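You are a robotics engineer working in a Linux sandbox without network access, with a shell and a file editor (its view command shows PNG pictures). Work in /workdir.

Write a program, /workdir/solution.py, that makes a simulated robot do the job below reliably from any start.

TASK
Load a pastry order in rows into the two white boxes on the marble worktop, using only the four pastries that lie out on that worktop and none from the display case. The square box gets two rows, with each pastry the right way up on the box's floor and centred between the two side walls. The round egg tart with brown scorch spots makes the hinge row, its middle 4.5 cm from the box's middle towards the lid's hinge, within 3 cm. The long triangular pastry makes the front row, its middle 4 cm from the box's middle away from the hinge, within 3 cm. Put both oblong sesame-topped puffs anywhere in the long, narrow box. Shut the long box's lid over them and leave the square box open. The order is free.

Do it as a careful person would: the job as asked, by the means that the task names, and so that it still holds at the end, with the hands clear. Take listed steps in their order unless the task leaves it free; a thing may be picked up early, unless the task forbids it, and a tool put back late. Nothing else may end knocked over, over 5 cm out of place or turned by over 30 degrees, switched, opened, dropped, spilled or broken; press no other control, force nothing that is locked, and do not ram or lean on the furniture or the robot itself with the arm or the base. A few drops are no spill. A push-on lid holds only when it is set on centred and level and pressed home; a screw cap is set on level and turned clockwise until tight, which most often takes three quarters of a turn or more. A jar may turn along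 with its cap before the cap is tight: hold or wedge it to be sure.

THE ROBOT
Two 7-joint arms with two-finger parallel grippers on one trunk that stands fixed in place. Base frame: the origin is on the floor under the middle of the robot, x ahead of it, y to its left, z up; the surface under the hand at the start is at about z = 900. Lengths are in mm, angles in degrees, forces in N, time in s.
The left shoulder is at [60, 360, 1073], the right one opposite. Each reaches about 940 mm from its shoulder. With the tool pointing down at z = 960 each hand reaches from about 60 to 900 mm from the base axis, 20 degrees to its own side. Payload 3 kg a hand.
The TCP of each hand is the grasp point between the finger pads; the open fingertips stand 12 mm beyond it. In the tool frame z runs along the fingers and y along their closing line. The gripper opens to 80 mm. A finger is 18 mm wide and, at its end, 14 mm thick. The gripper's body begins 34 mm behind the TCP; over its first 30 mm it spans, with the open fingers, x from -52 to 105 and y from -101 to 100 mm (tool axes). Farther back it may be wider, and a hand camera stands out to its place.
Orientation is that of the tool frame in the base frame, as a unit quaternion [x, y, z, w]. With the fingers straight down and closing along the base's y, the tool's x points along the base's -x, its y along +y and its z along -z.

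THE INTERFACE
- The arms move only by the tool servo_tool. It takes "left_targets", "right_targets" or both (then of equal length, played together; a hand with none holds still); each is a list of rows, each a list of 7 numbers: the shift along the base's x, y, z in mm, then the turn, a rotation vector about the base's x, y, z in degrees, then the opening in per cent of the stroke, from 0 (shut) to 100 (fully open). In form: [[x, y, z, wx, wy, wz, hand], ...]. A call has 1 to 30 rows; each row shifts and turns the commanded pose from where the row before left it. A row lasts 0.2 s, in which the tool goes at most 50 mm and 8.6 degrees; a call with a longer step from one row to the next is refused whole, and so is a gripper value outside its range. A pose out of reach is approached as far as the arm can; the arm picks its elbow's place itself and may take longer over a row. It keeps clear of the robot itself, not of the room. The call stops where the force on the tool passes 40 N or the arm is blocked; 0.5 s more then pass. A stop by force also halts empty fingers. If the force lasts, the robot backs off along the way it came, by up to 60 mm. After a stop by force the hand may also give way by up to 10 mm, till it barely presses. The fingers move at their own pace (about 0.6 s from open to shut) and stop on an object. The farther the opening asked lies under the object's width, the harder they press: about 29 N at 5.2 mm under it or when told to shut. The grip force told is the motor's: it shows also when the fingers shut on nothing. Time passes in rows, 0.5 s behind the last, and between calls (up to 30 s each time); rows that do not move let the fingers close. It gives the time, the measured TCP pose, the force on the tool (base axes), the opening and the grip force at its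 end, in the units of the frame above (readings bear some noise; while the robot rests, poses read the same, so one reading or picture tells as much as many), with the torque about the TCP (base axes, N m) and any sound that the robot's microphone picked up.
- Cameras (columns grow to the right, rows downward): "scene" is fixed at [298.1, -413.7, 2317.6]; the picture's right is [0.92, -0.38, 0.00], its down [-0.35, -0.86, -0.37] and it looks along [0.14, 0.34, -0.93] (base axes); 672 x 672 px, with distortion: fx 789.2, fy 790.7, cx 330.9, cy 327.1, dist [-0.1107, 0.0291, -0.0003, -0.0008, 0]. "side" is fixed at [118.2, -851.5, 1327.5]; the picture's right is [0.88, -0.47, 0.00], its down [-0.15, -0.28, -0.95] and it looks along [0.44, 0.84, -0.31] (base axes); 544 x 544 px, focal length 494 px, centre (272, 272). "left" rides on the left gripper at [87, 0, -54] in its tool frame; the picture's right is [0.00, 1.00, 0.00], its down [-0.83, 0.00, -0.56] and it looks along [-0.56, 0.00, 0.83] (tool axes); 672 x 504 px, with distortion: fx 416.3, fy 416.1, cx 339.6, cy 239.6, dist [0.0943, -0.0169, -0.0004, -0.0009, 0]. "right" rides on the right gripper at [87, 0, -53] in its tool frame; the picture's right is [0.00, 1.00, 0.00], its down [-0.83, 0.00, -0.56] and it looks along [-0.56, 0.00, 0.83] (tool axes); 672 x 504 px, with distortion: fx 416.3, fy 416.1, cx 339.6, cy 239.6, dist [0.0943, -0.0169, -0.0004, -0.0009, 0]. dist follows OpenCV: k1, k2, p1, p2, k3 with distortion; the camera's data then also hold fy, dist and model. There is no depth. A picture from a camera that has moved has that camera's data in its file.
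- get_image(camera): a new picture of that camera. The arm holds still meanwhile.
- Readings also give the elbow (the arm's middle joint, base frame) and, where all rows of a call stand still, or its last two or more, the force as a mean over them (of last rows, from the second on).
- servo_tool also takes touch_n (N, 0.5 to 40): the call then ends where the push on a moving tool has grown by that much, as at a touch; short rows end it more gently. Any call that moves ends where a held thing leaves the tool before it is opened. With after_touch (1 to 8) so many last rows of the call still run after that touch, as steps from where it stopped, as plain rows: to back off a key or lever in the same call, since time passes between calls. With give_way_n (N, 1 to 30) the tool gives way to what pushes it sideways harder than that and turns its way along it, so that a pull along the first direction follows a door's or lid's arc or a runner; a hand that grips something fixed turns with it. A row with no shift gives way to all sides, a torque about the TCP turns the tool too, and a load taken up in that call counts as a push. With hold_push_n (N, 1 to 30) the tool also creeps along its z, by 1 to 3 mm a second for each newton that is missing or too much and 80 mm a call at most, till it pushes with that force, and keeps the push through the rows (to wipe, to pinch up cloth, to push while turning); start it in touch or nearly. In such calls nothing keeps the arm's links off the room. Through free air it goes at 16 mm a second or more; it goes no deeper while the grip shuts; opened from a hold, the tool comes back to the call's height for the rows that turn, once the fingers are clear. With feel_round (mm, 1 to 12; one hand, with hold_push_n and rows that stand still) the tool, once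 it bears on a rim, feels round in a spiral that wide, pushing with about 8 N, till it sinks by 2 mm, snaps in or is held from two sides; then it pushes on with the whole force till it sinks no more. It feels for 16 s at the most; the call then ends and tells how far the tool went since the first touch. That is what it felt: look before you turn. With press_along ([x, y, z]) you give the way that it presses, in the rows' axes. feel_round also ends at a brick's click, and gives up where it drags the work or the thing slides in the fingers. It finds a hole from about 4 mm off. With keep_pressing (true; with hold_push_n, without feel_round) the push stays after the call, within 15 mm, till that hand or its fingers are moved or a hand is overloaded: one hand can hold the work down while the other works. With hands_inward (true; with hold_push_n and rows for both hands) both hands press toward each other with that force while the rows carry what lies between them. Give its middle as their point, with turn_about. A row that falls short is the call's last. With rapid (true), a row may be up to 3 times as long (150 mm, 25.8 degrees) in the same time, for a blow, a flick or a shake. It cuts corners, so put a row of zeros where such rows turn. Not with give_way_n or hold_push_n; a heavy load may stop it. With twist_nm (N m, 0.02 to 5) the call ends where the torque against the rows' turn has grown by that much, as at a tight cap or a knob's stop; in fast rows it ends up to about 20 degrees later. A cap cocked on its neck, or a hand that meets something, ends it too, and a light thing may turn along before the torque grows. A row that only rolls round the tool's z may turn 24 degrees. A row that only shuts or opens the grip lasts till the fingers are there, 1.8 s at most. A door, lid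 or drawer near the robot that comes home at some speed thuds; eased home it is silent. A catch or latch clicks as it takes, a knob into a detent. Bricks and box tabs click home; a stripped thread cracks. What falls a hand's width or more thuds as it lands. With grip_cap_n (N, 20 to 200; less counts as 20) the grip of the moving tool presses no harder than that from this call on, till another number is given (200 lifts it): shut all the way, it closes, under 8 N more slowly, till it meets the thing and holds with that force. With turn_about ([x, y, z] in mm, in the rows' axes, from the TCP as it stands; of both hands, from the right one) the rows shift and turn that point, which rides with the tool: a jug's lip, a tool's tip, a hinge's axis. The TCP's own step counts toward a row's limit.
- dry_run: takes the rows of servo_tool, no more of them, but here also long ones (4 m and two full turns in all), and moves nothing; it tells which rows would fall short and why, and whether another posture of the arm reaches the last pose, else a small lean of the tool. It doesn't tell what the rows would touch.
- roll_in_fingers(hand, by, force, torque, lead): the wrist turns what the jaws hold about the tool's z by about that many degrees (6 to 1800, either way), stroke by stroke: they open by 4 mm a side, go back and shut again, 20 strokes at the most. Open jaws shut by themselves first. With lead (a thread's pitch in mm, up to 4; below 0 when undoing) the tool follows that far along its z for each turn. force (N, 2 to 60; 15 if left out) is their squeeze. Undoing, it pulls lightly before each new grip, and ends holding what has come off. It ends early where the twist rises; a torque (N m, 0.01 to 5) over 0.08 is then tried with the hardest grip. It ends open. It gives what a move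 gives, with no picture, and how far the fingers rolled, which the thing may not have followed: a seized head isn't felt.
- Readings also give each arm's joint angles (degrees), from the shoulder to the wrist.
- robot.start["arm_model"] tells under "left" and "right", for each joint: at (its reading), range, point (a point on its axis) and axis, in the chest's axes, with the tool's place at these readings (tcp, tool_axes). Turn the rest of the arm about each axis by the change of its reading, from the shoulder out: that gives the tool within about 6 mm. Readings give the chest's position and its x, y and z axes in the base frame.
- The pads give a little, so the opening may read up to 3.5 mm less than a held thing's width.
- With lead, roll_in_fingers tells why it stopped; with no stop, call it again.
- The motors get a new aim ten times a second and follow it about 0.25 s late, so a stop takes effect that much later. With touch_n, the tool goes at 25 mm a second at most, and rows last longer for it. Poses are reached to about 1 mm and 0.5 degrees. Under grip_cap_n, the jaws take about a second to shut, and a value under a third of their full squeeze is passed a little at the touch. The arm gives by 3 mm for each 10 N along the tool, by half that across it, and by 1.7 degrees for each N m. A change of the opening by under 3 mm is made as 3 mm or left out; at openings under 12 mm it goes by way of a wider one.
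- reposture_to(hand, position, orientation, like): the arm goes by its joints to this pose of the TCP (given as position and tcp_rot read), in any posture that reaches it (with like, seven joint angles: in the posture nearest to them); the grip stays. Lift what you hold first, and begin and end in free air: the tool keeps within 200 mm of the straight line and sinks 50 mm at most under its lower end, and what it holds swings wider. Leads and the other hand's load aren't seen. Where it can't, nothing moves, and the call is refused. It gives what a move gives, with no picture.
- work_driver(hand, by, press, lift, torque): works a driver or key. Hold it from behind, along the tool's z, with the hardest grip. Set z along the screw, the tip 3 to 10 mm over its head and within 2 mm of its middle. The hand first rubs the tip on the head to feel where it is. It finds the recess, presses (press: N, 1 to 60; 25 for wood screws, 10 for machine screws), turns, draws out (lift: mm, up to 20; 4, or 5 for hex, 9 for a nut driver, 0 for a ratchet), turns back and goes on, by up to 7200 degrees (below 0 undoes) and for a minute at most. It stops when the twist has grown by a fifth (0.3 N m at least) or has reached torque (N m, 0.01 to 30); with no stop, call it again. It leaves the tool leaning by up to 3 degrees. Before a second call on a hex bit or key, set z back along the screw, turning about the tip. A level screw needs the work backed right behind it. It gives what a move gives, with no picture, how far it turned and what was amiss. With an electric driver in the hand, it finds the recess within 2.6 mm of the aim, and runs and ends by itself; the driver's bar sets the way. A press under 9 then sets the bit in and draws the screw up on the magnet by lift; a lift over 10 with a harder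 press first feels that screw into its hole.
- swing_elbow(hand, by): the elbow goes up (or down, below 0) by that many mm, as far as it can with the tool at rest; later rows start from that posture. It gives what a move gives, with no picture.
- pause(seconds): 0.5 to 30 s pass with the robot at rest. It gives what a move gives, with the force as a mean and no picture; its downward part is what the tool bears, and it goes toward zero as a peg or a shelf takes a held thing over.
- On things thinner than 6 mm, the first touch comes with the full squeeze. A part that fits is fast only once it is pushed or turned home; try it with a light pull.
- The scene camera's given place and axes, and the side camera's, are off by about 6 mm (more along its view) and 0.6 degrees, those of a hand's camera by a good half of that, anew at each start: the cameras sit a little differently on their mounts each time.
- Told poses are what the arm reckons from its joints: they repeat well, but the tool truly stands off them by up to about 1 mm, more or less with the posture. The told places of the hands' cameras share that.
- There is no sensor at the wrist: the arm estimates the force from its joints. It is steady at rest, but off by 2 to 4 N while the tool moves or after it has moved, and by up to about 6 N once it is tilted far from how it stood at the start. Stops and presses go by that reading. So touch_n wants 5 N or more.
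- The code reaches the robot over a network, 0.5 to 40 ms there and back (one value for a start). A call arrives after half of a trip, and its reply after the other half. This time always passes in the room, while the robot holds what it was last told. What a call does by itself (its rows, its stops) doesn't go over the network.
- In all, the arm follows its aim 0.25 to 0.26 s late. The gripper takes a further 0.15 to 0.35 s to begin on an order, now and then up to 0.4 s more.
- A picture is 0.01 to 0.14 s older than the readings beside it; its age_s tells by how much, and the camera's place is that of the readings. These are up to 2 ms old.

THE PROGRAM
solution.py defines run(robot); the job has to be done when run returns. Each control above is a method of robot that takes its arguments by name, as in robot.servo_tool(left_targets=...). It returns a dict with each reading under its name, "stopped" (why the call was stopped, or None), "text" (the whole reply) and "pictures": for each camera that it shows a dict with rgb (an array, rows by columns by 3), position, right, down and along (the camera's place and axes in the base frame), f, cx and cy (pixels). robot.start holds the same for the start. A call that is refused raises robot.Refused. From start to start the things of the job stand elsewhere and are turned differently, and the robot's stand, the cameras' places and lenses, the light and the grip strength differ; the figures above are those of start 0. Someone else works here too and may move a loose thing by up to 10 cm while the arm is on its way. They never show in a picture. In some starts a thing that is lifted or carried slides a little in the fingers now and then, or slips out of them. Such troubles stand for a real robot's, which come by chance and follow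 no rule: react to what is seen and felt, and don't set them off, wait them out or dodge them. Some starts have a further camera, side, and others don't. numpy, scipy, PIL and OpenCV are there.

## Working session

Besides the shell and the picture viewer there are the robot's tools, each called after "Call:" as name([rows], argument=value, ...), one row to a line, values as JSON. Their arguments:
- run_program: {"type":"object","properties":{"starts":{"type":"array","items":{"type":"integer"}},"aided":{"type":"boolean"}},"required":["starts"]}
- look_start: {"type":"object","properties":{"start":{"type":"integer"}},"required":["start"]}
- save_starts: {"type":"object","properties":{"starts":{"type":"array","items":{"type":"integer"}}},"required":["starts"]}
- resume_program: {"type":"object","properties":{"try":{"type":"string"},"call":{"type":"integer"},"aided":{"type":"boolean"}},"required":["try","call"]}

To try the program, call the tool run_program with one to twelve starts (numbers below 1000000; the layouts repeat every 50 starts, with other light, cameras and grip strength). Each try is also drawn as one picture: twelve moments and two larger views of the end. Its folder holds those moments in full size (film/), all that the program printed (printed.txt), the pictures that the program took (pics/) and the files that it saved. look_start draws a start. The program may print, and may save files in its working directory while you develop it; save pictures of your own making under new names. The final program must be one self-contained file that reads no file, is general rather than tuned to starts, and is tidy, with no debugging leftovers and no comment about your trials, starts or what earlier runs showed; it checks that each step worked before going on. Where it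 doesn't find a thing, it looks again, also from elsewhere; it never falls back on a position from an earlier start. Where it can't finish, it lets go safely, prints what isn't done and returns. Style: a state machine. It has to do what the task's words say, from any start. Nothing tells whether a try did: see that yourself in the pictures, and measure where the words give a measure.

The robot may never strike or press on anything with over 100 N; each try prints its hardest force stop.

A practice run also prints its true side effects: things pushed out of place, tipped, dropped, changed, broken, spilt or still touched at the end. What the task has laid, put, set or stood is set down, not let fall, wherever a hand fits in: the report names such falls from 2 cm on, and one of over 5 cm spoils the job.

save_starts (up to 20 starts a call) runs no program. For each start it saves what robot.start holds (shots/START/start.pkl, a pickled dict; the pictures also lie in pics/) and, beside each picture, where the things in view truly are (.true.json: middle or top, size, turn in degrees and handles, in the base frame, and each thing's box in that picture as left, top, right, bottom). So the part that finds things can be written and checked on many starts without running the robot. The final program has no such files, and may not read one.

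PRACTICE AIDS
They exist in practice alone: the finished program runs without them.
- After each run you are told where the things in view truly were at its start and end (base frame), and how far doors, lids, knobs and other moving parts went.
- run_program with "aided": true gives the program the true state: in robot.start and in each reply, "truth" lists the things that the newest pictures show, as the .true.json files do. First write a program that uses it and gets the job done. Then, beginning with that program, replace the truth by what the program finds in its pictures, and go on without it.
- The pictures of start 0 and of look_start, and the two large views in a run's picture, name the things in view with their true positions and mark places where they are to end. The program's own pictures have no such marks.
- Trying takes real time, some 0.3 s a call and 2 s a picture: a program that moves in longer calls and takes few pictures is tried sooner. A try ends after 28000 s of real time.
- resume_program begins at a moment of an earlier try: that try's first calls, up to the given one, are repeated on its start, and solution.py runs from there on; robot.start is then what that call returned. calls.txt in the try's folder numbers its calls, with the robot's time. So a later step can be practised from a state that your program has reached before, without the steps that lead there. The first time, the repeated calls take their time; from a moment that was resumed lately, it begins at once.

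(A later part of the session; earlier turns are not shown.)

```bash
cd /workdir && wc -l src/*.py && cat src/a_base.py src/b_view.py src/c_box.py
```

```text
   92 src/a_base.py
  148 src/b_view.py
  141 src/c_box.py
  145 src/d_pastry.py
  221 src/e_arm.py
  377 src/f_plan.py
  386 src/g_job.py
 1510 total
"""Load a pastry order into two boxes and shut the long one.

Lengths are in mm, angles in degrees, forces in N; places are in the robot's base frame.
"""
import itertools
import math
from collections import Counter
from contextlib import suppress
from dataclasses import dataclass
from enum import Enum, auto
from functools import cached_property

import cv2
import numpy as np
from scipy.sparse.csgraph import dijkstra
from scipy.spatial import KDTree
from scipy.spatial.transform import Rotation

HANDS = ("left", "right")
TABLE, FLOOR = 900.0, 4.0
UP = np.array([0.0, 0.0, 1.0])


class Trouble(Exception):
    """A step did not work out."""


# ---------------------------------------------------------------- geometry

def heading(yaw):
    return np.array([math.cos(math.radians(yaw)), math.sin(math.radians(yaw)), 0.0])


def bearing(vector):
    return math.degrees(math.atan2(vector[1], vector[0]))


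def wrap(angle, period=360.0):
    return (angle + period / 2) % period - period / 2


def norm(vectors):
    return np.linalg.norm(vectors, axis=-1)


def spin(axis, angles):
    """Rotation matrices about a unit axis, one for each angle."""
    x, y, z = axis
    k = np.array([[0, -z, y], [z, 0, -x], [-y, x, 0]], float)
    a = np.radians(angles)[..., None, None]
    return np.eye(3) + np.sin(a) * k + (1 - np.cos(a)) * (k @ k)


def placed(points, places):
    """Points of a thing that stands on the worktop, for each of its places (x, y, yaw)."""
    places = np.asarray(places, float)
    origin = places[..., None, :3] * [1, 1, 0] + TABLE * UP
    return points @ spin(UP, -places[..., 2]) + origin


def level_grid(low, high, pitch, z):
    """Rows of points between two corners, at a height over the worktop."""
    xs, ys = np.meshgrid(np.arange(low[0], high[0], pitch), np.arange(low[1], high[1], pitch))
    return np.dstack([xs, ys, np.full(xs.shape, TABLE + z)])


def dotted(corners, spacing):
    """Evenly spaced points along a polyline, and its direction at each of them."""
    points, directions = [], []
    corners = np.asarray(corners, float)
    for a, b in zip(corners, corners[1:]):
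        count = max(1, round(norm(b - a) / spacing))
        points += [a + (b - a) * (i + 0.5) / count for i in range(count)]
        directions += [(b - a) / norm(b - a)] * count
    return np.array(points), np.array(directions)


def climb(score, start, steps, levels):
    """Local maximum of a score that rates many parameter rows at once, by ever finer steps."""
    best, steps = np.array(start, float), np.array(steps, float)
    moves = np.array(list(itertools.product((0, -1, 1), repeat=len(best))))
    for _ in range(levels):
        for _ in range(12):
            values = score(best + moves * steps)
            winner = int(values.argmax())
            best = best + moves[winner] * steps
            if winner == 0:
                break
        steps /= 2
    return best, float(values[winner])


# ---------------------------------------------------------------- pictures

# Outline of one dark finger pad as the hand's camera sees it (tool frame, jaws fully open).
PAD = np.array([(9, -49.8, 8.7), (9, -39.0, 8.3), (0, -39.5, 9.4), (-4, -39.4, 8.2),
                (-9, -40.7, 5.3), (-6, -39.5, -1.8), (-9, -40.8, -6.5), (-9, -49.3, -6.7),
                (9, -49.0, -7.0), (9, -50.1, -6.7), (9, -49.8, 8.7)])


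def sample(image, pixels):
    """Bilinear readings of an image; zero outside it."""
    flat = pixels.reshape(-1, 2)
    grid = np.zeros((-(-len(flat) // 512) * 512, 2), np.float32)
    grid[:len(flat)] = flat
    values = cv2.remap(image, grid.reshape(-1, 512, 2), None, cv2.INTER_LINEAR)
    return values.reshape(len(grid), -1)[:len(flat)].reshape(pixels.shape[:-1] + image.shape[2:])


def disc(radius):
    return cv2.getStructuringElement(cv2.MORPH_ELLIPSE, (2 * radius + 1,) * 2)


def outlines(mask):
    return cv2.findContours(mask, cv2.RETR_EXTERNAL, cv2.CHAIN_APPROX_NONE)[0]


class View:
    """A picture from a hand's camera, with the pose and opening that the hand had."""

    def __init__(self, picture, tcp, axes, gap, mount):
        self.rgb = picture["rgb"]
        self.tcp, self.axes, self.gap, self.mount = tcp, axes, gap, mount
        self.told = np.array(picture["position"], float)
        self.frame = np.array([picture["right"], picture["down"], picture["along"]], float)
        self.focal = np.array([picture["f"], picture.get("fy", picture["f"])], float)
        self.centre = np.array([picture["cx"], picture["cy"]], float)
        self.dist = np.array(picture.get("dist", [0] * 5), float)
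        self.shade = np.log(self.rgb.astype(np.float32).mean(2) + 12)
        self.slopes = {}

    @property
    def eye(self):
        return self.told + self.axes @ self.mount

    def pixel(self, points):
        x, y, depth = np.moveaxis((points - self.eye) @ self.frame.T, -1, 0)
        depth = np.maximum(depth, 1e-3)
        x, y = x / depth, y / depth
        k1, k2, p1, p2, k3 = self.dist
        r = np.minimum(x * x + y * y, 2.0)
        gain = 1 + r * (k1 + r * (k2 + r * k3)) + np.clip(2 * (p1 * y + p2 * x), -0.1, 0.1)
        return np.stack([x * gain + p2 * r, y * gain + p1 * r], -1) * self.focal + self.centre

    def ground(self, pixels, z):
        """Where the pixels' rays meet the level z."""
        flat = (np.asarray(pixels, float).reshape(-1, 1, 2) - self.centre) / self.focal
        rays = cv2.undistortPoints(flat, np.eye(3), self.dist)[:, 0] @ self.frame[:2] + self.frame[2]
        return self.eye + rays * ((z - self.eye[2]) / np.minimum(rays[:, 2], -1e-3))[:, None]

    @cached_property
    def free(self):
        """Mask of the pixels that show the room: neither a finger nor the picture's border."""
        free = np.zeros(self.shade.shape, np.uint8)
        free[3:-3, 3:-3] = 1
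        for side, slab in itertools.product((-1, 1), (((-1, 16, 11), (-1, 16, -9)), ((3, 16, -6), (16, 28, -26)))):
            corners = [(x, side * (self.gap / 2 + y), z) for *ys, z in slab for y in ys for x in (-11, 11)]
            outline = self.pixel(np.array(corners) @ self.axes.T + self.tcp)
            cv2.fillConvexPoly(free, cv2.convexHull(outline.astype(np.int32)), 0)
        return free

    @cached_property
    def tint(self):
        """Log red, green and blue, each relative to the grey of the worktop."""
        log = np.log(cv2.GaussianBlur(self.rgb.astype(np.float32), (0, 0), 0.8) + 12)
        grey = (np.ptp(log, axis=2) < 0.45) & (self.free > 0)
        return np.moveaxis(log - (np.median(log[grey], axis=0) if grey.any() else np.median(log)), -1, 0)

    @cached_property
    def red(self):
        red, green, blue = self.tint
        return ((red - green > 0.45) & (green - blue < 0.22 * (red - blue))).astype(np.uint8)

    @cached_property
    def dark(self):
        """Mask of the larger dark or brown things."""
        red, green, blue = self.tint
        mask = (((green < -1.0) | (red - blue > 0.45)) & (self.baked == 0)).astype(np.uint8)
        return cv2.morphologyEx(cv2.morphologyEx(mask, cv2.MORPH_OPEN, disc(3)), cv2.MORPH_CLOSE, disc(20))

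    @cached_property
    def pale(self):
        """Mask of where white card may be: well away from all that is dark or red."""
        return 1 - cv2.dilate(self.dark | self.red, disc(4))

    @cached_property
    def baked(self):
        """Mask of pastry: golden patches, grown into their paler and browner rims."""
        red, green, blue = self.tint
        warm = (red - blue > 0.33) & (self.red == 0) & self.free
        mask = (green - blue > 0.7) & (green > -1.0) & warm
        mask = cv2.morphologyEx(cv2.morphologyEx(mask, cv2.MORPH_CLOSE, disc(3)), cv2.MORPH_OPEN, disc(3))
        for _ in range(int(np.clip(7000 / max(self.eye[2] - TABLE, 1), 12, 70))):
            mask |= cv2.dilate(mask, disc(1)) & warm
        mask = cv2.morphologyEx(mask, cv2.MORPH_CLOSE, disc(2))
        return cv2.drawContours(mask, outlines(mask), -1, 1, -1)

    def shows(self, mask, points):
        return sample(mask, np.round(self.pixel(points))) > 0

    def detail(self, blur):
        """The pattern on the pastry at this scale, less its shading."""
        mask = self.baked.astype(np.float32)
        fine, broad = (cv2.GaussianBlur(self.shade * mask, (0, 0), b) / (cv2.GaussianBlur(mask, (0, 0), b) + 1e-4)
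                       for b in (blur, 3 * blur))
        return np.tanh((fine - broad) / 0.08) * mask

    def slope(self, blur):
        """Gradient of the log brightness, scaled so that a step reads as its height."""
        if blur not in self.slopes:
            soft = cv2.GaussianBlur(self.shade, (0, 0), blur)
            self.slopes[blur] = np.dstack(np.gradient(soft)[::-1]) * np.float32(2.5 * math.hypot(blur, 1))
        return self.slopes[blur]

    def edge(self, points, directions, blur):
        """The points' pixels, and the step in brightness across and along their lines."""
        pixels = self.pixel(points)
        way = self.pixel(points + directions * 0.2) - pixels
        way /= norm(way)[..., None] + 1e-9
        slope = sample(self.slope(blur), pixels)
        return pixels, slope[..., 0] * way[..., 1] - slope[..., 1] * way[..., 0], (slope * way).sum(-1)


def calibrate(views):
    """How far the camera sits off its told place, from where the finger pads appear."""
    def score(shifts, blur):
        total = 0
        for view in views:
            points, ways = dotted(PAD + [0, 40 - view.gap / 2, 0], blur)
            points = np.vstack([points, points * [1, -1, 1]]) - shifts[:, None] + view.mount
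            ways = np.vstack([ways, ways * [-1, 1, -1]])
            _, across, _ = view.edge(points @ view.axes.T + view.tcp, ways @ view.axes.T, blur)
            total = total + np.tanh(across / 1.2).mean(1) / len(views)
        return total

    grid = np.array(list(itertools.product(np.arange(-14, 14.1, 2), repeat=3)))
    start, _ = climb(lambda s: score(s, 4.0), grid[score(grid, 4.0).argmax()], [1] * 3, 2)
    return climb(lambda s: score(s, 1.0), start, [0.5] * 3, 4)


# ---------------------------------------------------------------- boxes

class Box:
    """A card box with a hinged lid. In its own frame x runs along the hinge and y towards it."""

    def __init__(self, name, length, depth, height, lid):
        self.name, self.lid = name, lid
        self.half_length, self.half_depth, self.height = length / 2, depth / 2, height
        self.hinge = np.array([0, depth / 2, height + 1.0])
        self.place = None

    def at(self, x, y, z=0.0):
        return placed(np.array([[x, y, z]], float), self.place)[0]

    def local(self, points, place=None):
        x, y, yaw = self.place if place is None else place
        return (points - np.array([x, y, TABLE])) @ spin(UP, yaw)

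    def panels(self, lid):
        """The four walls, the lid and its tuck flap, each as a corner and two sides."""
        x, y = np.array([self.half_length, 0, 0]), np.array([0, self.half_depth, 0])
        feet = [-x - y, x - y, x + y, y - x, -x - y]
        walls = [(a, b - a, UP * self.height) for a, b in zip(feet, feet[1:])]
        out, inward = np.array([[0, -1, 0], [0, 0, -1]]) @ spin((1, 0, 0), lid)
        wide, narrow, depth = x + [4, 0, 0], x - [5, 0, 0], 2 * self.half_depth
        return walls + [(self.hinge - wide, 2 * wide, out * (depth + 4.5)),
                        (self.hinge - narrow + out * (depth - 3), 2 * narrow, inward * 20)]

    def skin(self, panels):
        """Points all over the panels, closer together along their edges."""
        points = []
        for corner, a, b in panels:
            points += [dotted([corner, corner + b, corner + a + b, corner + a], 6)[0], corner + b, corner + a + b]
            points += list(dotted([corner, corner + a], 12)[0][:, None] + dotted([0 * b, b], 12)[0])
        return placed(np.vstack(points), self.place)

    def covers(self, points, margin):
        """Which of the points lie over the box's floor, widened by a margin."""
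        return (abs(self.local(points)[..., :2]) < np.add([self.half_length, self.half_depth], margin)).all(-1)

    def hides(self, points, eye, place=None, lid=None):
        """Which of the points the box hides from the eye."""
        points, eye = self.local(points, place), self.local(eye, place)
        rays, hidden = eye - points, np.zeros(len(points), bool)
        for corner, a, b in self.panels(self.lid if lid is None else lid):
            normal = np.cross(a, b)
            t = (corner - points) @ normal / (rays @ normal + 1e-9)
            hit = points + rays * t[:, None] - corner
            inside = (abs(hit @ a / (a @ a) - 0.5) < 0.5) & (abs(hit @ b / (b @ b) - 0.5) < 0.5)
            hidden |= inside & (t * norm(rays) > 3) & (t < 1)
        return hidden

    def wire(self, lid, spacing):
        """Points on the box's edges, their directions, and how surely each shows in a picture."""
        lines = []
        for i, (o, a, b) in enumerate(self.panels(lid)):
            lines += [([o, o + b, o + a + b, o + a], 1.0)] if i > 3 else [([o + b, o + a + b], 1.0), ([o + a, o, o + b], 0.3)]
        parts = [(*dotted(line, spacing), weight) for line, weight in lines]
        return (np.vstack([p for p, _, _ in parts]), np.vstack([d for _, d, _ in parts]),
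                np.concatenate([[w] * len(p) for p, _, w in parts]))

    def rater(self, views, place, lid, blur, others=()):
        """A function that tells, from 0 to 1, how well places near this one match the views."""
        points, ways, weights = self.wire(lid, 5 + 2 * blur)
        world = placed(points, place)
        masks, count = [], 0.04 * len(views) * weights.sum()
        for view in views:
            seen = view.shows(view.free, world) & ~view.shows(view.baked, world)
            for hidden in [self.hides(world, view.eye, place, lid)] + [o.hides(world, view.eye) for o in others]:
                seen &= ~hidden
            count += weights[seen].sum()
            masks.append(seen & view.shows(view.pale, world))

        def rate(places):
            total = np.zeros(len(places))
            for view, seen in zip(views, masks):
                if seen.any():
                    _, across, along = view.edge(placed(points[seen], places), ways[seen] @ spin(UP, -places[:, 2]), blur)
                    total += edge_worth(across, along) @ weights[seen]
            return total / count
        return rate

    def fit(self, views, place, others=(), blurs=(4.0, 2.0, 0.8)):
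        """The best matching place near the given one, and its rating."""
        for blur in blurs:
            place, rating = climb(self.rater(views, place, self.lid, blur, others), place,
                                  np.array([0.8, 0.8, 0.4]) * blur, 3)
        return place, rating

    def lid_angle(self, views):
        """The angle at which the views agree on the lid's print, or None if they do not show it."""
        prints = []
        for view in views:
            red, _, blue = view.tint
            prints.append((cv2.GaussianBlur(red - blue, (0, 0), 6) - cv2.GaussianBlur(red - blue, (0, 0), 18)) * view.free)
        shares = np.array(list(itertools.product(np.linspace(0.03, 0.97, 50), repeat=2)))
        matches = []
        for angle in range(-6, 70):
            corner, *sides = self.panels(angle)[4]
            points = placed(corner + shares @ sides, self.place)
            seen = [sample(image, view.pixel(points)) for image, view in zip(prints, views)]
            matches.append((np.mean([a @ b / (norm(a) * norm(b) + 1) for a, b in itertools.combinations(seen, 2)]), angle))
        match, angle = max(matches)
        return max(angle, 0) if match > 0.4 else None

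    def search(self, views, low, high, others=(), pitch=3.0):
        """The best matching place between two corners of the worktop, and its rating."""
        rim = level_grid(low, high, pitch, self.height)
        slopes = [np.array(view.edge(rim, heading(0), 1.5)[1:], np.float32) for view in views]
        crosses = [np.array(view.edge(rim, heading(90), 1.5)[1:], np.float32) for view in views]
        seen = [view.shows(view.free & view.pale, rim) for view in views]
        count = np.sum([view.shows(view.free, rim) for view in views], axis=0, dtype=np.float32) + 0.7

        def lines(yaw, half_length, half_apart):
            cos, sin, _ = heading(yaw).astype(np.float32)
            worth = sum(edge_worth(*(a * cos + b * sin)) * s for a, b, s in zip(slopes, crosses, seen)) / count
            size = math.ceil(math.hypot(half_length, half_apart) / pitch) + 2
            u, v = np.moveaxis((np.dstack(np.meshgrid(*[np.arange(-size, size + 1)] * 2)) * pitch) @ [[cos, -sin], [sin, cos]], -1, 0)
            kernel = np.float32((abs(u) < half_length) * np.exp(-((abs(v) - half_apart) / 3.5) ** 2))
            return [cv2.filter2D(worth, -1, kernel * half / kernel.sum()) for half in (v > 0, v < 0)]

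        peaks = []
        for yaw in range(0, 180, 4):
            sides = lines(yaw, self.half_length, self.half_depth) + lines(yaw + 90, self.half_depth, self.half_length)
            match = np.sqrt(np.maximum(sides, 0)).sum(0)
            rows, columns = np.nonzero((match == cv2.dilate(match, np.ones((9, 9)))) & (match > 0.6 * match.max()))
            peaks += [(match[r, c], *rim[r, c, :2], yaw) for r, c in zip(rows, columns)]
        starts = []
        for _, *place in sorted(peaks, reverse=True)[:300]:
            if len(starts) < 10 and all(math.dist(place[:2], s[:2]) > 12 or abs(wrap(place[2] - s[2], 180)) > 9 for s in starts):
                starts.append(place)
        fits = [self.fit(views, np.add(s, [0, 0, turn]), others, (2.0, 0.8)) for s in starts for turn in (0, 180)]
        return max(fits, key=lambda fit: fit[1], default=(None, 0.0))


def edge_worth(across, along):
    """From 0 to 1: how much a change in brightness looks like an edge along the expected line."""
    step = np.maximum(abs(across) - 1.5 * abs(along) - 0.01, 0)
    return step / (step + 0.08)
```

```bash
cd /workdir && cat src/d_pastry.py src/e_arm.py
```

```text
# ---------------------------------------------------------------- pastries

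class Shape:
    """A kind of pastry: a rounded polygon from above, drawn in by some mm at each height."""

    SPAN, SCALE = 130, 3

    def __init__(self, name, corners, rounding, profile, symmetry):
        self.name, self.symmetry = name, symmetry
        self.levels, self.insets = np.array(profile, float).T
        core = np.zeros((2 * self.SPAN * self.SCALE,) * 2, np.uint8)
        cv2.fillPoly(core, [np.round(np.add(corners, self.SPAN) * self.SCALE).astype(np.int32)], 1)
        inside, outside = (cv2.distanceTransform(m, cv2.DIST_L2, cv2.DIST_MASK_PRECISE) for m in (core, 1 - core))
        self.nearness = self.SPAN + rounding + (np.maximum(inside - 1, 0) - outside) / self.SCALE
        rim = outlines((self.nearness > self.SPAN).astype(np.uint8))[0]
        self.outline = rim[::3 * self.SCALE, 0] / self.SCALE - self.SPAN
        self.girth = norm(self.outline - np.roll(self.outline, 1, axis=0)).sum()
        self.size = np.array([*np.ptp(self.outline, axis=0), self.levels[-1]])
        self.skin = np.vstack([np.c_[ring, np.full(len(ring), z)] for z, inset in profile for ring in
                               [outlines((self.nearness > self.SPAN + inset).astype(np.uint8))[0][::7 * self.SCALE, 0]
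                                / self.SCALE - self.SPAN]])

    def beyond(self, points):
        """How far points (x, y) in the pastry's frame lie outside its outline."""
        return self.SPAN - sample(self.nearness, (points + self.SPAN) * self.SCALE)

    def facing(self, eye):
        """Points of the surface that face an eye, both in the pastry's frame."""
        grid = np.array(list(itertools.product(*[np.arange(-s / 2, s / 2, 2.5) for s in self.size[:2]], [self.size[2] / 2])))
        levels = np.arange(self.levels[-1], self.size[2] / 2 - 1, -1)
        points = eye + (grid - eye)[:, None] * ((levels - eye[2]) / (grid[0, 2] - eye[2]))[:, None]
        inside = self.beyond(points[..., :2]) + np.interp(levels, self.levels, self.insets) < 0
        return points[np.arange(len(grid)), inside.argmax(1)][inside.any(1)]

    def misses(self, eye, rays, origins, axes):
        """By how much each ray passes the pastry, for each of its poses; below 0 it goes through."""
        eyes, rays = (eye - origins)[:, None] @ axes, rays @ axes
        reach = (self.levels - eyes[..., 2:]) / np.minimum(rays[..., 2:], -1e-3)
        points = eyes[..., None, :2] + rays[..., None, :2] * reach[..., None]
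        return (self.beyond(points) + self.insets).min(-1)


SESAME = Shape("sesame puff", [(-28, -7), (28, -7), (28, 7), (-28, 7)], 16.8,
               [(3, 1.8), (9, 0), (15, 0), (21, 0.4), (26, 3), (30, 7.5), (34, 13.5), (38, 20)], 180)
TART = Shape("egg tart", [(0, 0)], 36.2, [(3, 13), (18, 4.5), (22, 0.5), (26, 0), (29, 2), (31, 4)], 15)
TRIANGLE = Shape("triangular pastry", [(-72, -31), (0, -33.5), (73, -31.5), (12, 19), (-2, 31.5), (-7, 32), (-19, 21)], 5.2,
                 [(3, 0.5), (8, 0), (13, 0), (18, 3), (23, 6), (28, 11), (32, 17), (36, 26)], 360)


class Silhouette:
    """The outline of a golden patch in a view, as rays, less the parts where something covers it."""

    def __init__(self, view, contour, boxes, level=TABLE + 18):
        pixels = contour[::max(1, len(contour) // 90), 0].astype(float)
        spots = view.ground(pixels, level)
        runs = (np.roll(spots, 2, axis=0) - np.roll(spots, -2, axis=0)) / 4
        clear = np.ones(len(pixels), bool)
        for step in ((4, 0), (-4, 0), (0, 4), (0, -4)):
            clear &= sample(view.free, pixels + step) > 0
            for box in boxes:
                clear &= ~box.hides(view.ground(pixels + step, level), view.eye)
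        self.eye, self.spots, self.lengths = view.eye, spots, norm(runs[clear])
        self.rays = spots[clear] - view.eye
        # The far side is only the horizon of the pastry's top, so it tells less about its place.
        outward = spots[clear] - spots.mean(0)
        slant = np.maximum((outward * self.rays).sum(1) / (norm(outward) * (view.eye[2] - level) + 1), 0)
        self.blur = 1.3 + 1.5 * norm(spots.mean(0) - view.eye) / view.focal[0] + 1.5 * np.minimum(slant, 3)
        normals = np.cross(runs[clear], UP)[:, :2]
        self.weight = normals.T / ((self.lengths + 0.01) * self.blur ** 4) @ normals + 1e-3 * np.eye(2)
        self.floor = TABLE + FLOOR * any(box.covers(spots.mean(0), 0) for box in boxes)
        self.area = cv2.contourArea(spots[:, :2].astype(np.float32))

    def rate(self, shape, origins, axes, slack=1.0):
        """For each pose, the share of the shape's outline that this one follows."""
        miss = shape.misses(self.eye, self.rays, origins, axes) / (self.blur * slack)
        worth = 1.5 * np.exp(-miss ** 2 / 2) - np.where(miss > 3, 0.15, 0.5)
        return worth @ self.lengths / shape.girth

    def fit(self, shape, near=None, within=np.inf):
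        """The place (x, y, yaw) on the worktop at which the shape matches best, and its rating."""
        def rate(places, slack):
            return self.rate(shape, places * [1, 1, 0] + self.floor * UP, spin(UP, places[:, 2]), slack)

        low, high = self.spots.min(0), self.spots.max(0)
        seeds = np.array(list(itertools.product(np.arange(low[0], high[0], 9), np.arange(low[1], high[1], 9),
                                                range(0, shape.symmetry, 15))))
        if near is not None:
            seeds = seeds[norm(seeds[:, :2] - near[:2]) < within]
        if len(seeds) == 0 or len(self.rays) < 10:
            return None, 0.0
        place, _ = climb(lambda p: rate(p, 2), seeds[rate(seeds, 3).argmax()], [3, 3, 5], 2)
        return climb(lambda p: rate(p, 1), place, [1, 1, 1.5], 4)


def silhouettes(view, boxes):
    found = [Silhouette(view, contour, boxes) for contour in outlines(view.baked) if len(contour) > 40]
    return [s for s in found if 700 < s.area < 25000 and np.ptp(s.spots, axis=0).max() < 320]


class Pastry:
    def __init__(self, shape, place):
        self.shape, self.failures, self.tighter = shape, Counter(), 0
        self.expect(place)

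    def expect(self, place):
        self.place, self.weight = place, np.zeros((2, 2))

    def see(self, place, weight):
        """Take in a sighting; earlier ones still count if they agree with it."""
        shift = (place - self.place)[:2]
        self.weight = weight + 0.7 * self.weight * (norm(shift) < 8)
        turn = 0 if self.shape is TART else wrap(place[2] - self.place[2], self.shape.symmetry)
        self.place = self.place + np.r_[np.linalg.solve(self.weight, weight @ shift), turn]

    @property
    def foot(self):
        return np.r_[self.place[:2], TABLE]

    @property
    def skin(self):
        return placed(self.shape.skin, self.place)


def find_pastries(views, boxes, wanted):
    """The wanted pastries that the views agree on; views agree only on what lies on the worktop."""
    sightings = [(shape, *s.fit(shape), s.weight) for view in views for s in silhouettes(view, boxes)
                 for shape in dict.fromkeys(wanted)]
    sightings = sorted((s for s in sightings if s[2] > 0.3), key=lambda s: s[2])
    rated = []
    for shape, place, rating, _ in sightings:
        same = [(p, r, w) for s, p, r, w in sightings if s is shape and math.dist(p[:2], place[:2]) < 15]
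        if rating > (0.5 if len(same) > 1 else 0.7):
            pastry = Pastry(shape, place)
            for other, _, weight in same:
                pastry.see(other, weight)
            rated.append((rating + sum(r ** 3 for _, r, _ in same), pastry))
    found, wanted = [], list(wanted)
    for _, pastry in sorted(rated, key=lambda r: -r[0]):
        if pastry.shape in wanted and all(norm((p.skin - pastry.foot)[:, :2]).min() > 15
                                          and norm(p.foot - pastry.foot) > 35 for p in found):
            wanted.remove(pastry.shape)
            found.append(pastry)
    return found


# ---------------------------------------------------------------- arms

# A pose is (x, y, z, yaw, pitch, roll). With the last three at 0 the fingers point down and the
# camera is on the robot's side; yaw is not wrapped, so it also tells which way the wrist is wound.
OPEN, TOUCH = 80.0, 7.0
CAMERA, GAZE = np.array([87.0, 0.0, -54.0]), np.array([-0.56, 0.0, 0.83])
# Blocks as (x0, x1, y0, y1, z0, z1) in the tool frame, mirrored in y; the fingers' y counts from the pad.
FINGER_BLOCKS = np.array([(-9, 9, 0, 15, -7, 11), (-10, 10, 4, 21, -16, -6), (-10, 10, 10, 26, -36, -15)], float)
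HAND_BLOCKS = np.array([(-17, 17, -102, 102, -60, -34), (-23, 23, -102, 102, -108, -55), (-52, 0, -17, 17, -84, -44),
                        (-30, 30, -93, 93, -152, -108), (-44, 44, -30, 30, -160, -108)], float)
HAND_RODS = (((93, 0, -63), (92, 0, -63), 20), ((20, 0, -96), (85, 0, -68), 8), ((0, 0, -140), (0, 0, -260), 46))


def tool_axes(poses):
    poses = np.asarray(poses, float)
    return spin(UP, poses[..., 3]) @ np.diag([-1.0, 1, -1]) @ spin((0, 1, 0), poses[..., 4]) @ spin((1, 0, 0), poses[..., 5])


def shifted(pose, shift):
    return pose + np.r_[shift, 0, 0, 0]


def at_height(pose, z):
    return np.r_[pose[:2], z, pose[3:]]


def between(poses, step, turn):
    """The poses, with more put in so that none is more than a step or a turn from the next."""
    dense = [poses[0]]
    for a, b in zip(poses, poses[1:]):
        count = max(1, math.ceil(max(norm((b - a)[:3]) / step, abs(b - a)[3:].sum() / turn)))
        dense += list(np.linspace(a, b, count + 1)[1:])
    return np.array(dense)


def rod_distance(points, a, b):
    offset, rod = points - a, b - a
    share = np.clip((offset * rod).sum(-1) / (rod * rod).sum(-1), 0, 1)
    return norm(offset - share[..., None] * rod)


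class Arm:
    """One arm: its kinematics and bulk, its moves and its camera."""

    def __init__(self, robot, hand):
        self.robot, self.hand, self.side = robot, hand, 1 if hand == "left" else -1
        model, chest = robot.start["arm_model"][hand], np.array(robot.start["chest axes"])
        origin = np.array(robot.start["chest position"])
        self.rest, self.limits = np.array(model["at"]), np.array(model["range"])
        self.pivots, self.axles = np.array(model["point"]) @ chest + origin, np.array(model["axis"]) @ chest
        self.axles /= norm(self.axles)[:, None]
        self.rest_tcp = np.array(model["tcp"]) @ chest + origin
        self.rest_axes = Rotation.from_matrix((np.array(model["tool_axes"]) @ chest).T).as_matrix()
        self.shoulder = self.pivots[0]
        self.mount = np.zeros(3)
        self.note(robot.start)
        self.aim, self.asked = self.pose, min(self.gap, OPEN)

    def winding(self, pose):
        """By how many half turns the pose has the wrist wound from the middle of its range."""
        return (pose[3] - bearing(pose[:3] - self.shoulder) - self.side * self.limits[6].mean()) / 180

    def wound(self, pose):
        """The pose with its yaw taken into the range that the wrist can turn through."""
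        return pose - np.array([0, 0, 0, 360, 0, 0]) * round(self.winding(pose) / 2)

    def lookout(self, angle, from_behind=False):
        """A pose high over the worktop, so many degrees outward from straight ahead of the shoulder."""
        radius, rise, turn, pitch = (640, 430, 180, 20) if from_behind else (410, 460, 0, 13)
        spot = self.shoulder + radius * heading(self.side * angle)
        return self.wound(np.r_[spot[:2], TABLE + rise, self.side * angle + turn, pitch, 0])

    def chain(self, joints):
        turn, shift = np.tile(np.eye(3), (len(joints), 1, 1)), np.zeros((len(joints), 3))
        pivots, axles = [], []
        for j, (pivot, axle) in enumerate(zip(self.pivots, self.axles)):
            pivots.append(turn @ pivot + shift)
            axles.append(turn @ axle)
            turn = turn @ spin(axle, joints[:, j] - self.rest[j])
            shift = pivots[-1] - turn @ pivot
        return turn @ self.rest_tcp + shift, turn @ self.rest_axes, np.stack(pivots, 1), np.stack(axles, 1)

    def solve(self, poses):
        """Joint angles with the elbow up for each pose, and whether they reach it with room to spare."""
        out = poses[:, :3] - self.shoulder
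        azimuth, goal = np.degrees(np.arctan2(out[:, 1], out[:, 0])), tool_axes(poses)
        joints = np.tile([0.0, 20, 0, 95, 0, 100, 0], (len(poses), 1))
        joints[:, 0], joints[:, 6] = -self.side * azimuth, self.side * (poses[:, 3] - azimuth)
        for _ in range(14):
            tcp, axes, pivots, axles = self.chain(joints)
            error = np.hstack([(poses[:, :3] - tcp) / 300, np.cross(axes, goal, axis=1).sum(2) / 2])
            effect = np.dstack([np.cross(axles, tcp[:, None] - pivots) / 300, axles])
            effect[:, 2] = 0
            step = (effect @ np.linalg.solve(effect.transpose(0, 2, 1) @ effect + 1e-3 * np.eye(6), error[..., None]))[..., 0]
            joints += np.degrees(step / np.maximum(1, abs(step).max(1, keepdims=True) / 0.5))
        spare = np.minimum(joints - self.limits[:, 0], self.limits[:, 1] - joints).min(1)
        return joints, (norm(error) < 0.003) & (spare > 4) & (joints[:, 3] > 40)

    def clearance(self, poses, gap, obstacles, load=None):
        """Least distance of the hand, wrist, forearm and load from the obstacle points, for each pose."""
        joints, reached = self.solve(poses)
        _, axes, pivots, axles = self.chain(joints)
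        blocks = np.vstack([FINGER_BLOCKS + np.array([0, 0, 1, 1, 0, 0]) * gap / 2, HAND_BLOCKS]).astype(np.float32)
        corners = np.array([(x, side * y, z) for block in blocks for side in (-1, 1)
                            for x, y, z in itertools.product(*block.reshape(3, 2))])
        room = np.full(len(poses), -99.0)
        for i in np.flatnonzero(reached):
            tcp, up = poses[i, :3], axes[i, 2]
            points = obstacles - tcp
            points = (points[(points[:, 2] > -60) & (norm(points[:, :2]) < 150 + np.maximum(points[:, 2], 0))] @ axes[i]).astype(np.float32)
            least = tcp[2] - TABLE + min((corners @ up).min() + 2, np.dot(HAND_RODS[0][0], up) - HAND_RODS[0][2])
            if len(points):
                x, y, z = points[:, :1], abs(points[:, 1:2]), points[:, 2:]
                over = [np.maximum(blocks[:, 2 * k] - v, v - blocks[:, 2 * k + 1]) for k, v in enumerate((x, y, z))]
                deepest = np.maximum.reduce(over).min()
                least = min(least, deepest if deepest < 0 else np.sqrt(sum(np.maximum(o, 0) ** 2 for o in over).min()))
                wrist, back = (pivots[i, 5] - tcp) @ axes[i], axles[i, 4] @ axes[i]
                back = back * np.sign(axles[i, 4] @ (pivots[i, 3] - pivots[i, 5]))
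                aside = np.cross(wrist, UP) / norm(wrist[:2])
                rods = HAND_RODS + (() if points[:, 2].min() > -110 else (
                    (wrist * UP, wrist, 50), (wrist, wrist + 80 * aside, 55),
                    (wrist + 88 * aside, wrist + 80 * aside + 150 * back, 42),
                    (wrist + 45 * aside + 180 * back, wrist + 300 * back, 62)))
                for a, b, radius in rods:
                    least = min(least, rod_distance(points, np.float32(a), np.float32(b)).min() - radius)
                if load is not None:
                    least = min(least, load.distance(points))
            room[i] = min(least, 30)
        return room

    def note(self, reply):
        self.gap, self.squeeze = reply[self.hand + "_finger_gap"], reply[self.hand + "_grasp_force"]
        self.support = reply[self.hand + "_ft_force"][2]
        self.tcp = np.array(reply[self.hand + "_position"], float)
        self.axes = Rotation.from_quat(reply[self.hand + "_tcp_rot"]).as_matrix()
        yaw, pitch, roll = Rotation.from_matrix(self.axes @ np.diag([-1.0, 1, -1])).as_euler("ZYX", degrees=True)
        about = bearing(self.tcp - self.shoulder) + self.side * reply[self.hand + "_joint angles"][6]
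        self.pose = np.r_[self.tcp, about + wrap(yaw - about), pitch, -roll]

    def servo(self, rows, **options):
        rows = [[*map(float, row), float(self.asked / OPEN * 100)] for row in rows]
        reply = self.robot.servo_tool(**{self.hand + "_targets": rows}, **options)
        self.note(reply)
        return reply["stopped"]

    def follow(self, goal, speed, touch=None):
        """Go straight to a pose. Gives the reason if a force stopped the hand on the way.

        The robot also stops when a light grip eases; only a look tells whether the load has gone.
        """
        for _ in range(8):
            poses = between([self.aim, goal], speed * 0.2, min(8.0, speed / 15))
            axes = Rotation.from_matrix(tool_axes(poses))
            rows = np.hstack([np.diff(poses[:, :3], axis=0), (axes[1:] * axes[:-1].inv()).as_rotvec(degrees=True)])
            calls = (self.servo(rows[i:i + 30], **({"touch_n": touch} if touch else {})) for i in range(0, len(rows), 30))
            stopped = next(filter(None, calls), None)
            off = self.pose - goal
            self.aim = self.pose if stopped or norm(off[:3]) > 2 or norm(off[3:]) > 1.5 else goal
            if "left the tool" not in (stopped or ""):
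                break
        return stopped

    def go(self, goal, speed):
        stopped = self.follow(goal, speed)
        if not stopped and self.aim is not goal:
            stopped = self.follow(goal, speed / 2)
        if stopped or norm(self.pose - goal) > 6:
            raise Trouble(f"the {self.hand} hand did not get there: {stopped or 'out of reach'}")

    def lower(self, goal, speed, touch=TOUCH):
        """Go to a pose, stopping at a touch. Tells whether the hand got there."""
        self.follow(goal, speed, touch)
        return norm(self.tcp - goal[:3]) < 4

    def sink(self, z):
        """Go down to a height in small steps, feeling at rest after each. Tells whether the hand got there."""
        free, count = self.support, math.ceil((self.aim[2] - z) / 2.5)
        step = np.r_[(z - self.aim[2]) / count * UP, 0, 0, 0]
        for _ in range(count):
            self.aim = self.pose if self.servo([step]) else self.aim + step
            if self.support - free > TOUCH + 2:
                return False
        return True

    def swing(self, *poses):
        """Go through poses in free air by the joints, which keeps the elbow up."""
        for pose, joints in zip(poses, self.solve(np.array(poses))[0]):
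            self.note(self.robot.reposture_to(hand=self.hand, position=pose[:3].tolist(), like=joints.tolist(),
                                              orientation=Rotation.from_matrix(tool_axes(pose)).as_quat().tolist()))
            self.aim = self.pose
            if norm(self.pose - pose) > 15:
                raise Trouble(f"the {self.hand} arm was held up")
        self.wait(0.6)
        self.aim = self.pose

    def jaws(self, gap, settle=1.0):
        if gap != self.asked:
            self.asked = gap
            self.servo([np.zeros(6)])
            self.wait(settle)

    def wait(self, seconds):
        self.note(self.robot.pause(seconds=seconds))

    def pinch(self):
        """The force between the jaws, as a mean of the noisy readings."""
        total = self.squeeze
        for _ in range(4):
            self.wait(0.5)
            total += self.squeeze
        return total / 5

    def look(self):
        picture = self.robot.get_image(camera=self.hand)["pictures"][self.hand]
        return View(picture, self.tcp, self.axes, self.gap, self.mount)

    def look_from(self, pose):
        self.swing(pose)
        return self.look()
```

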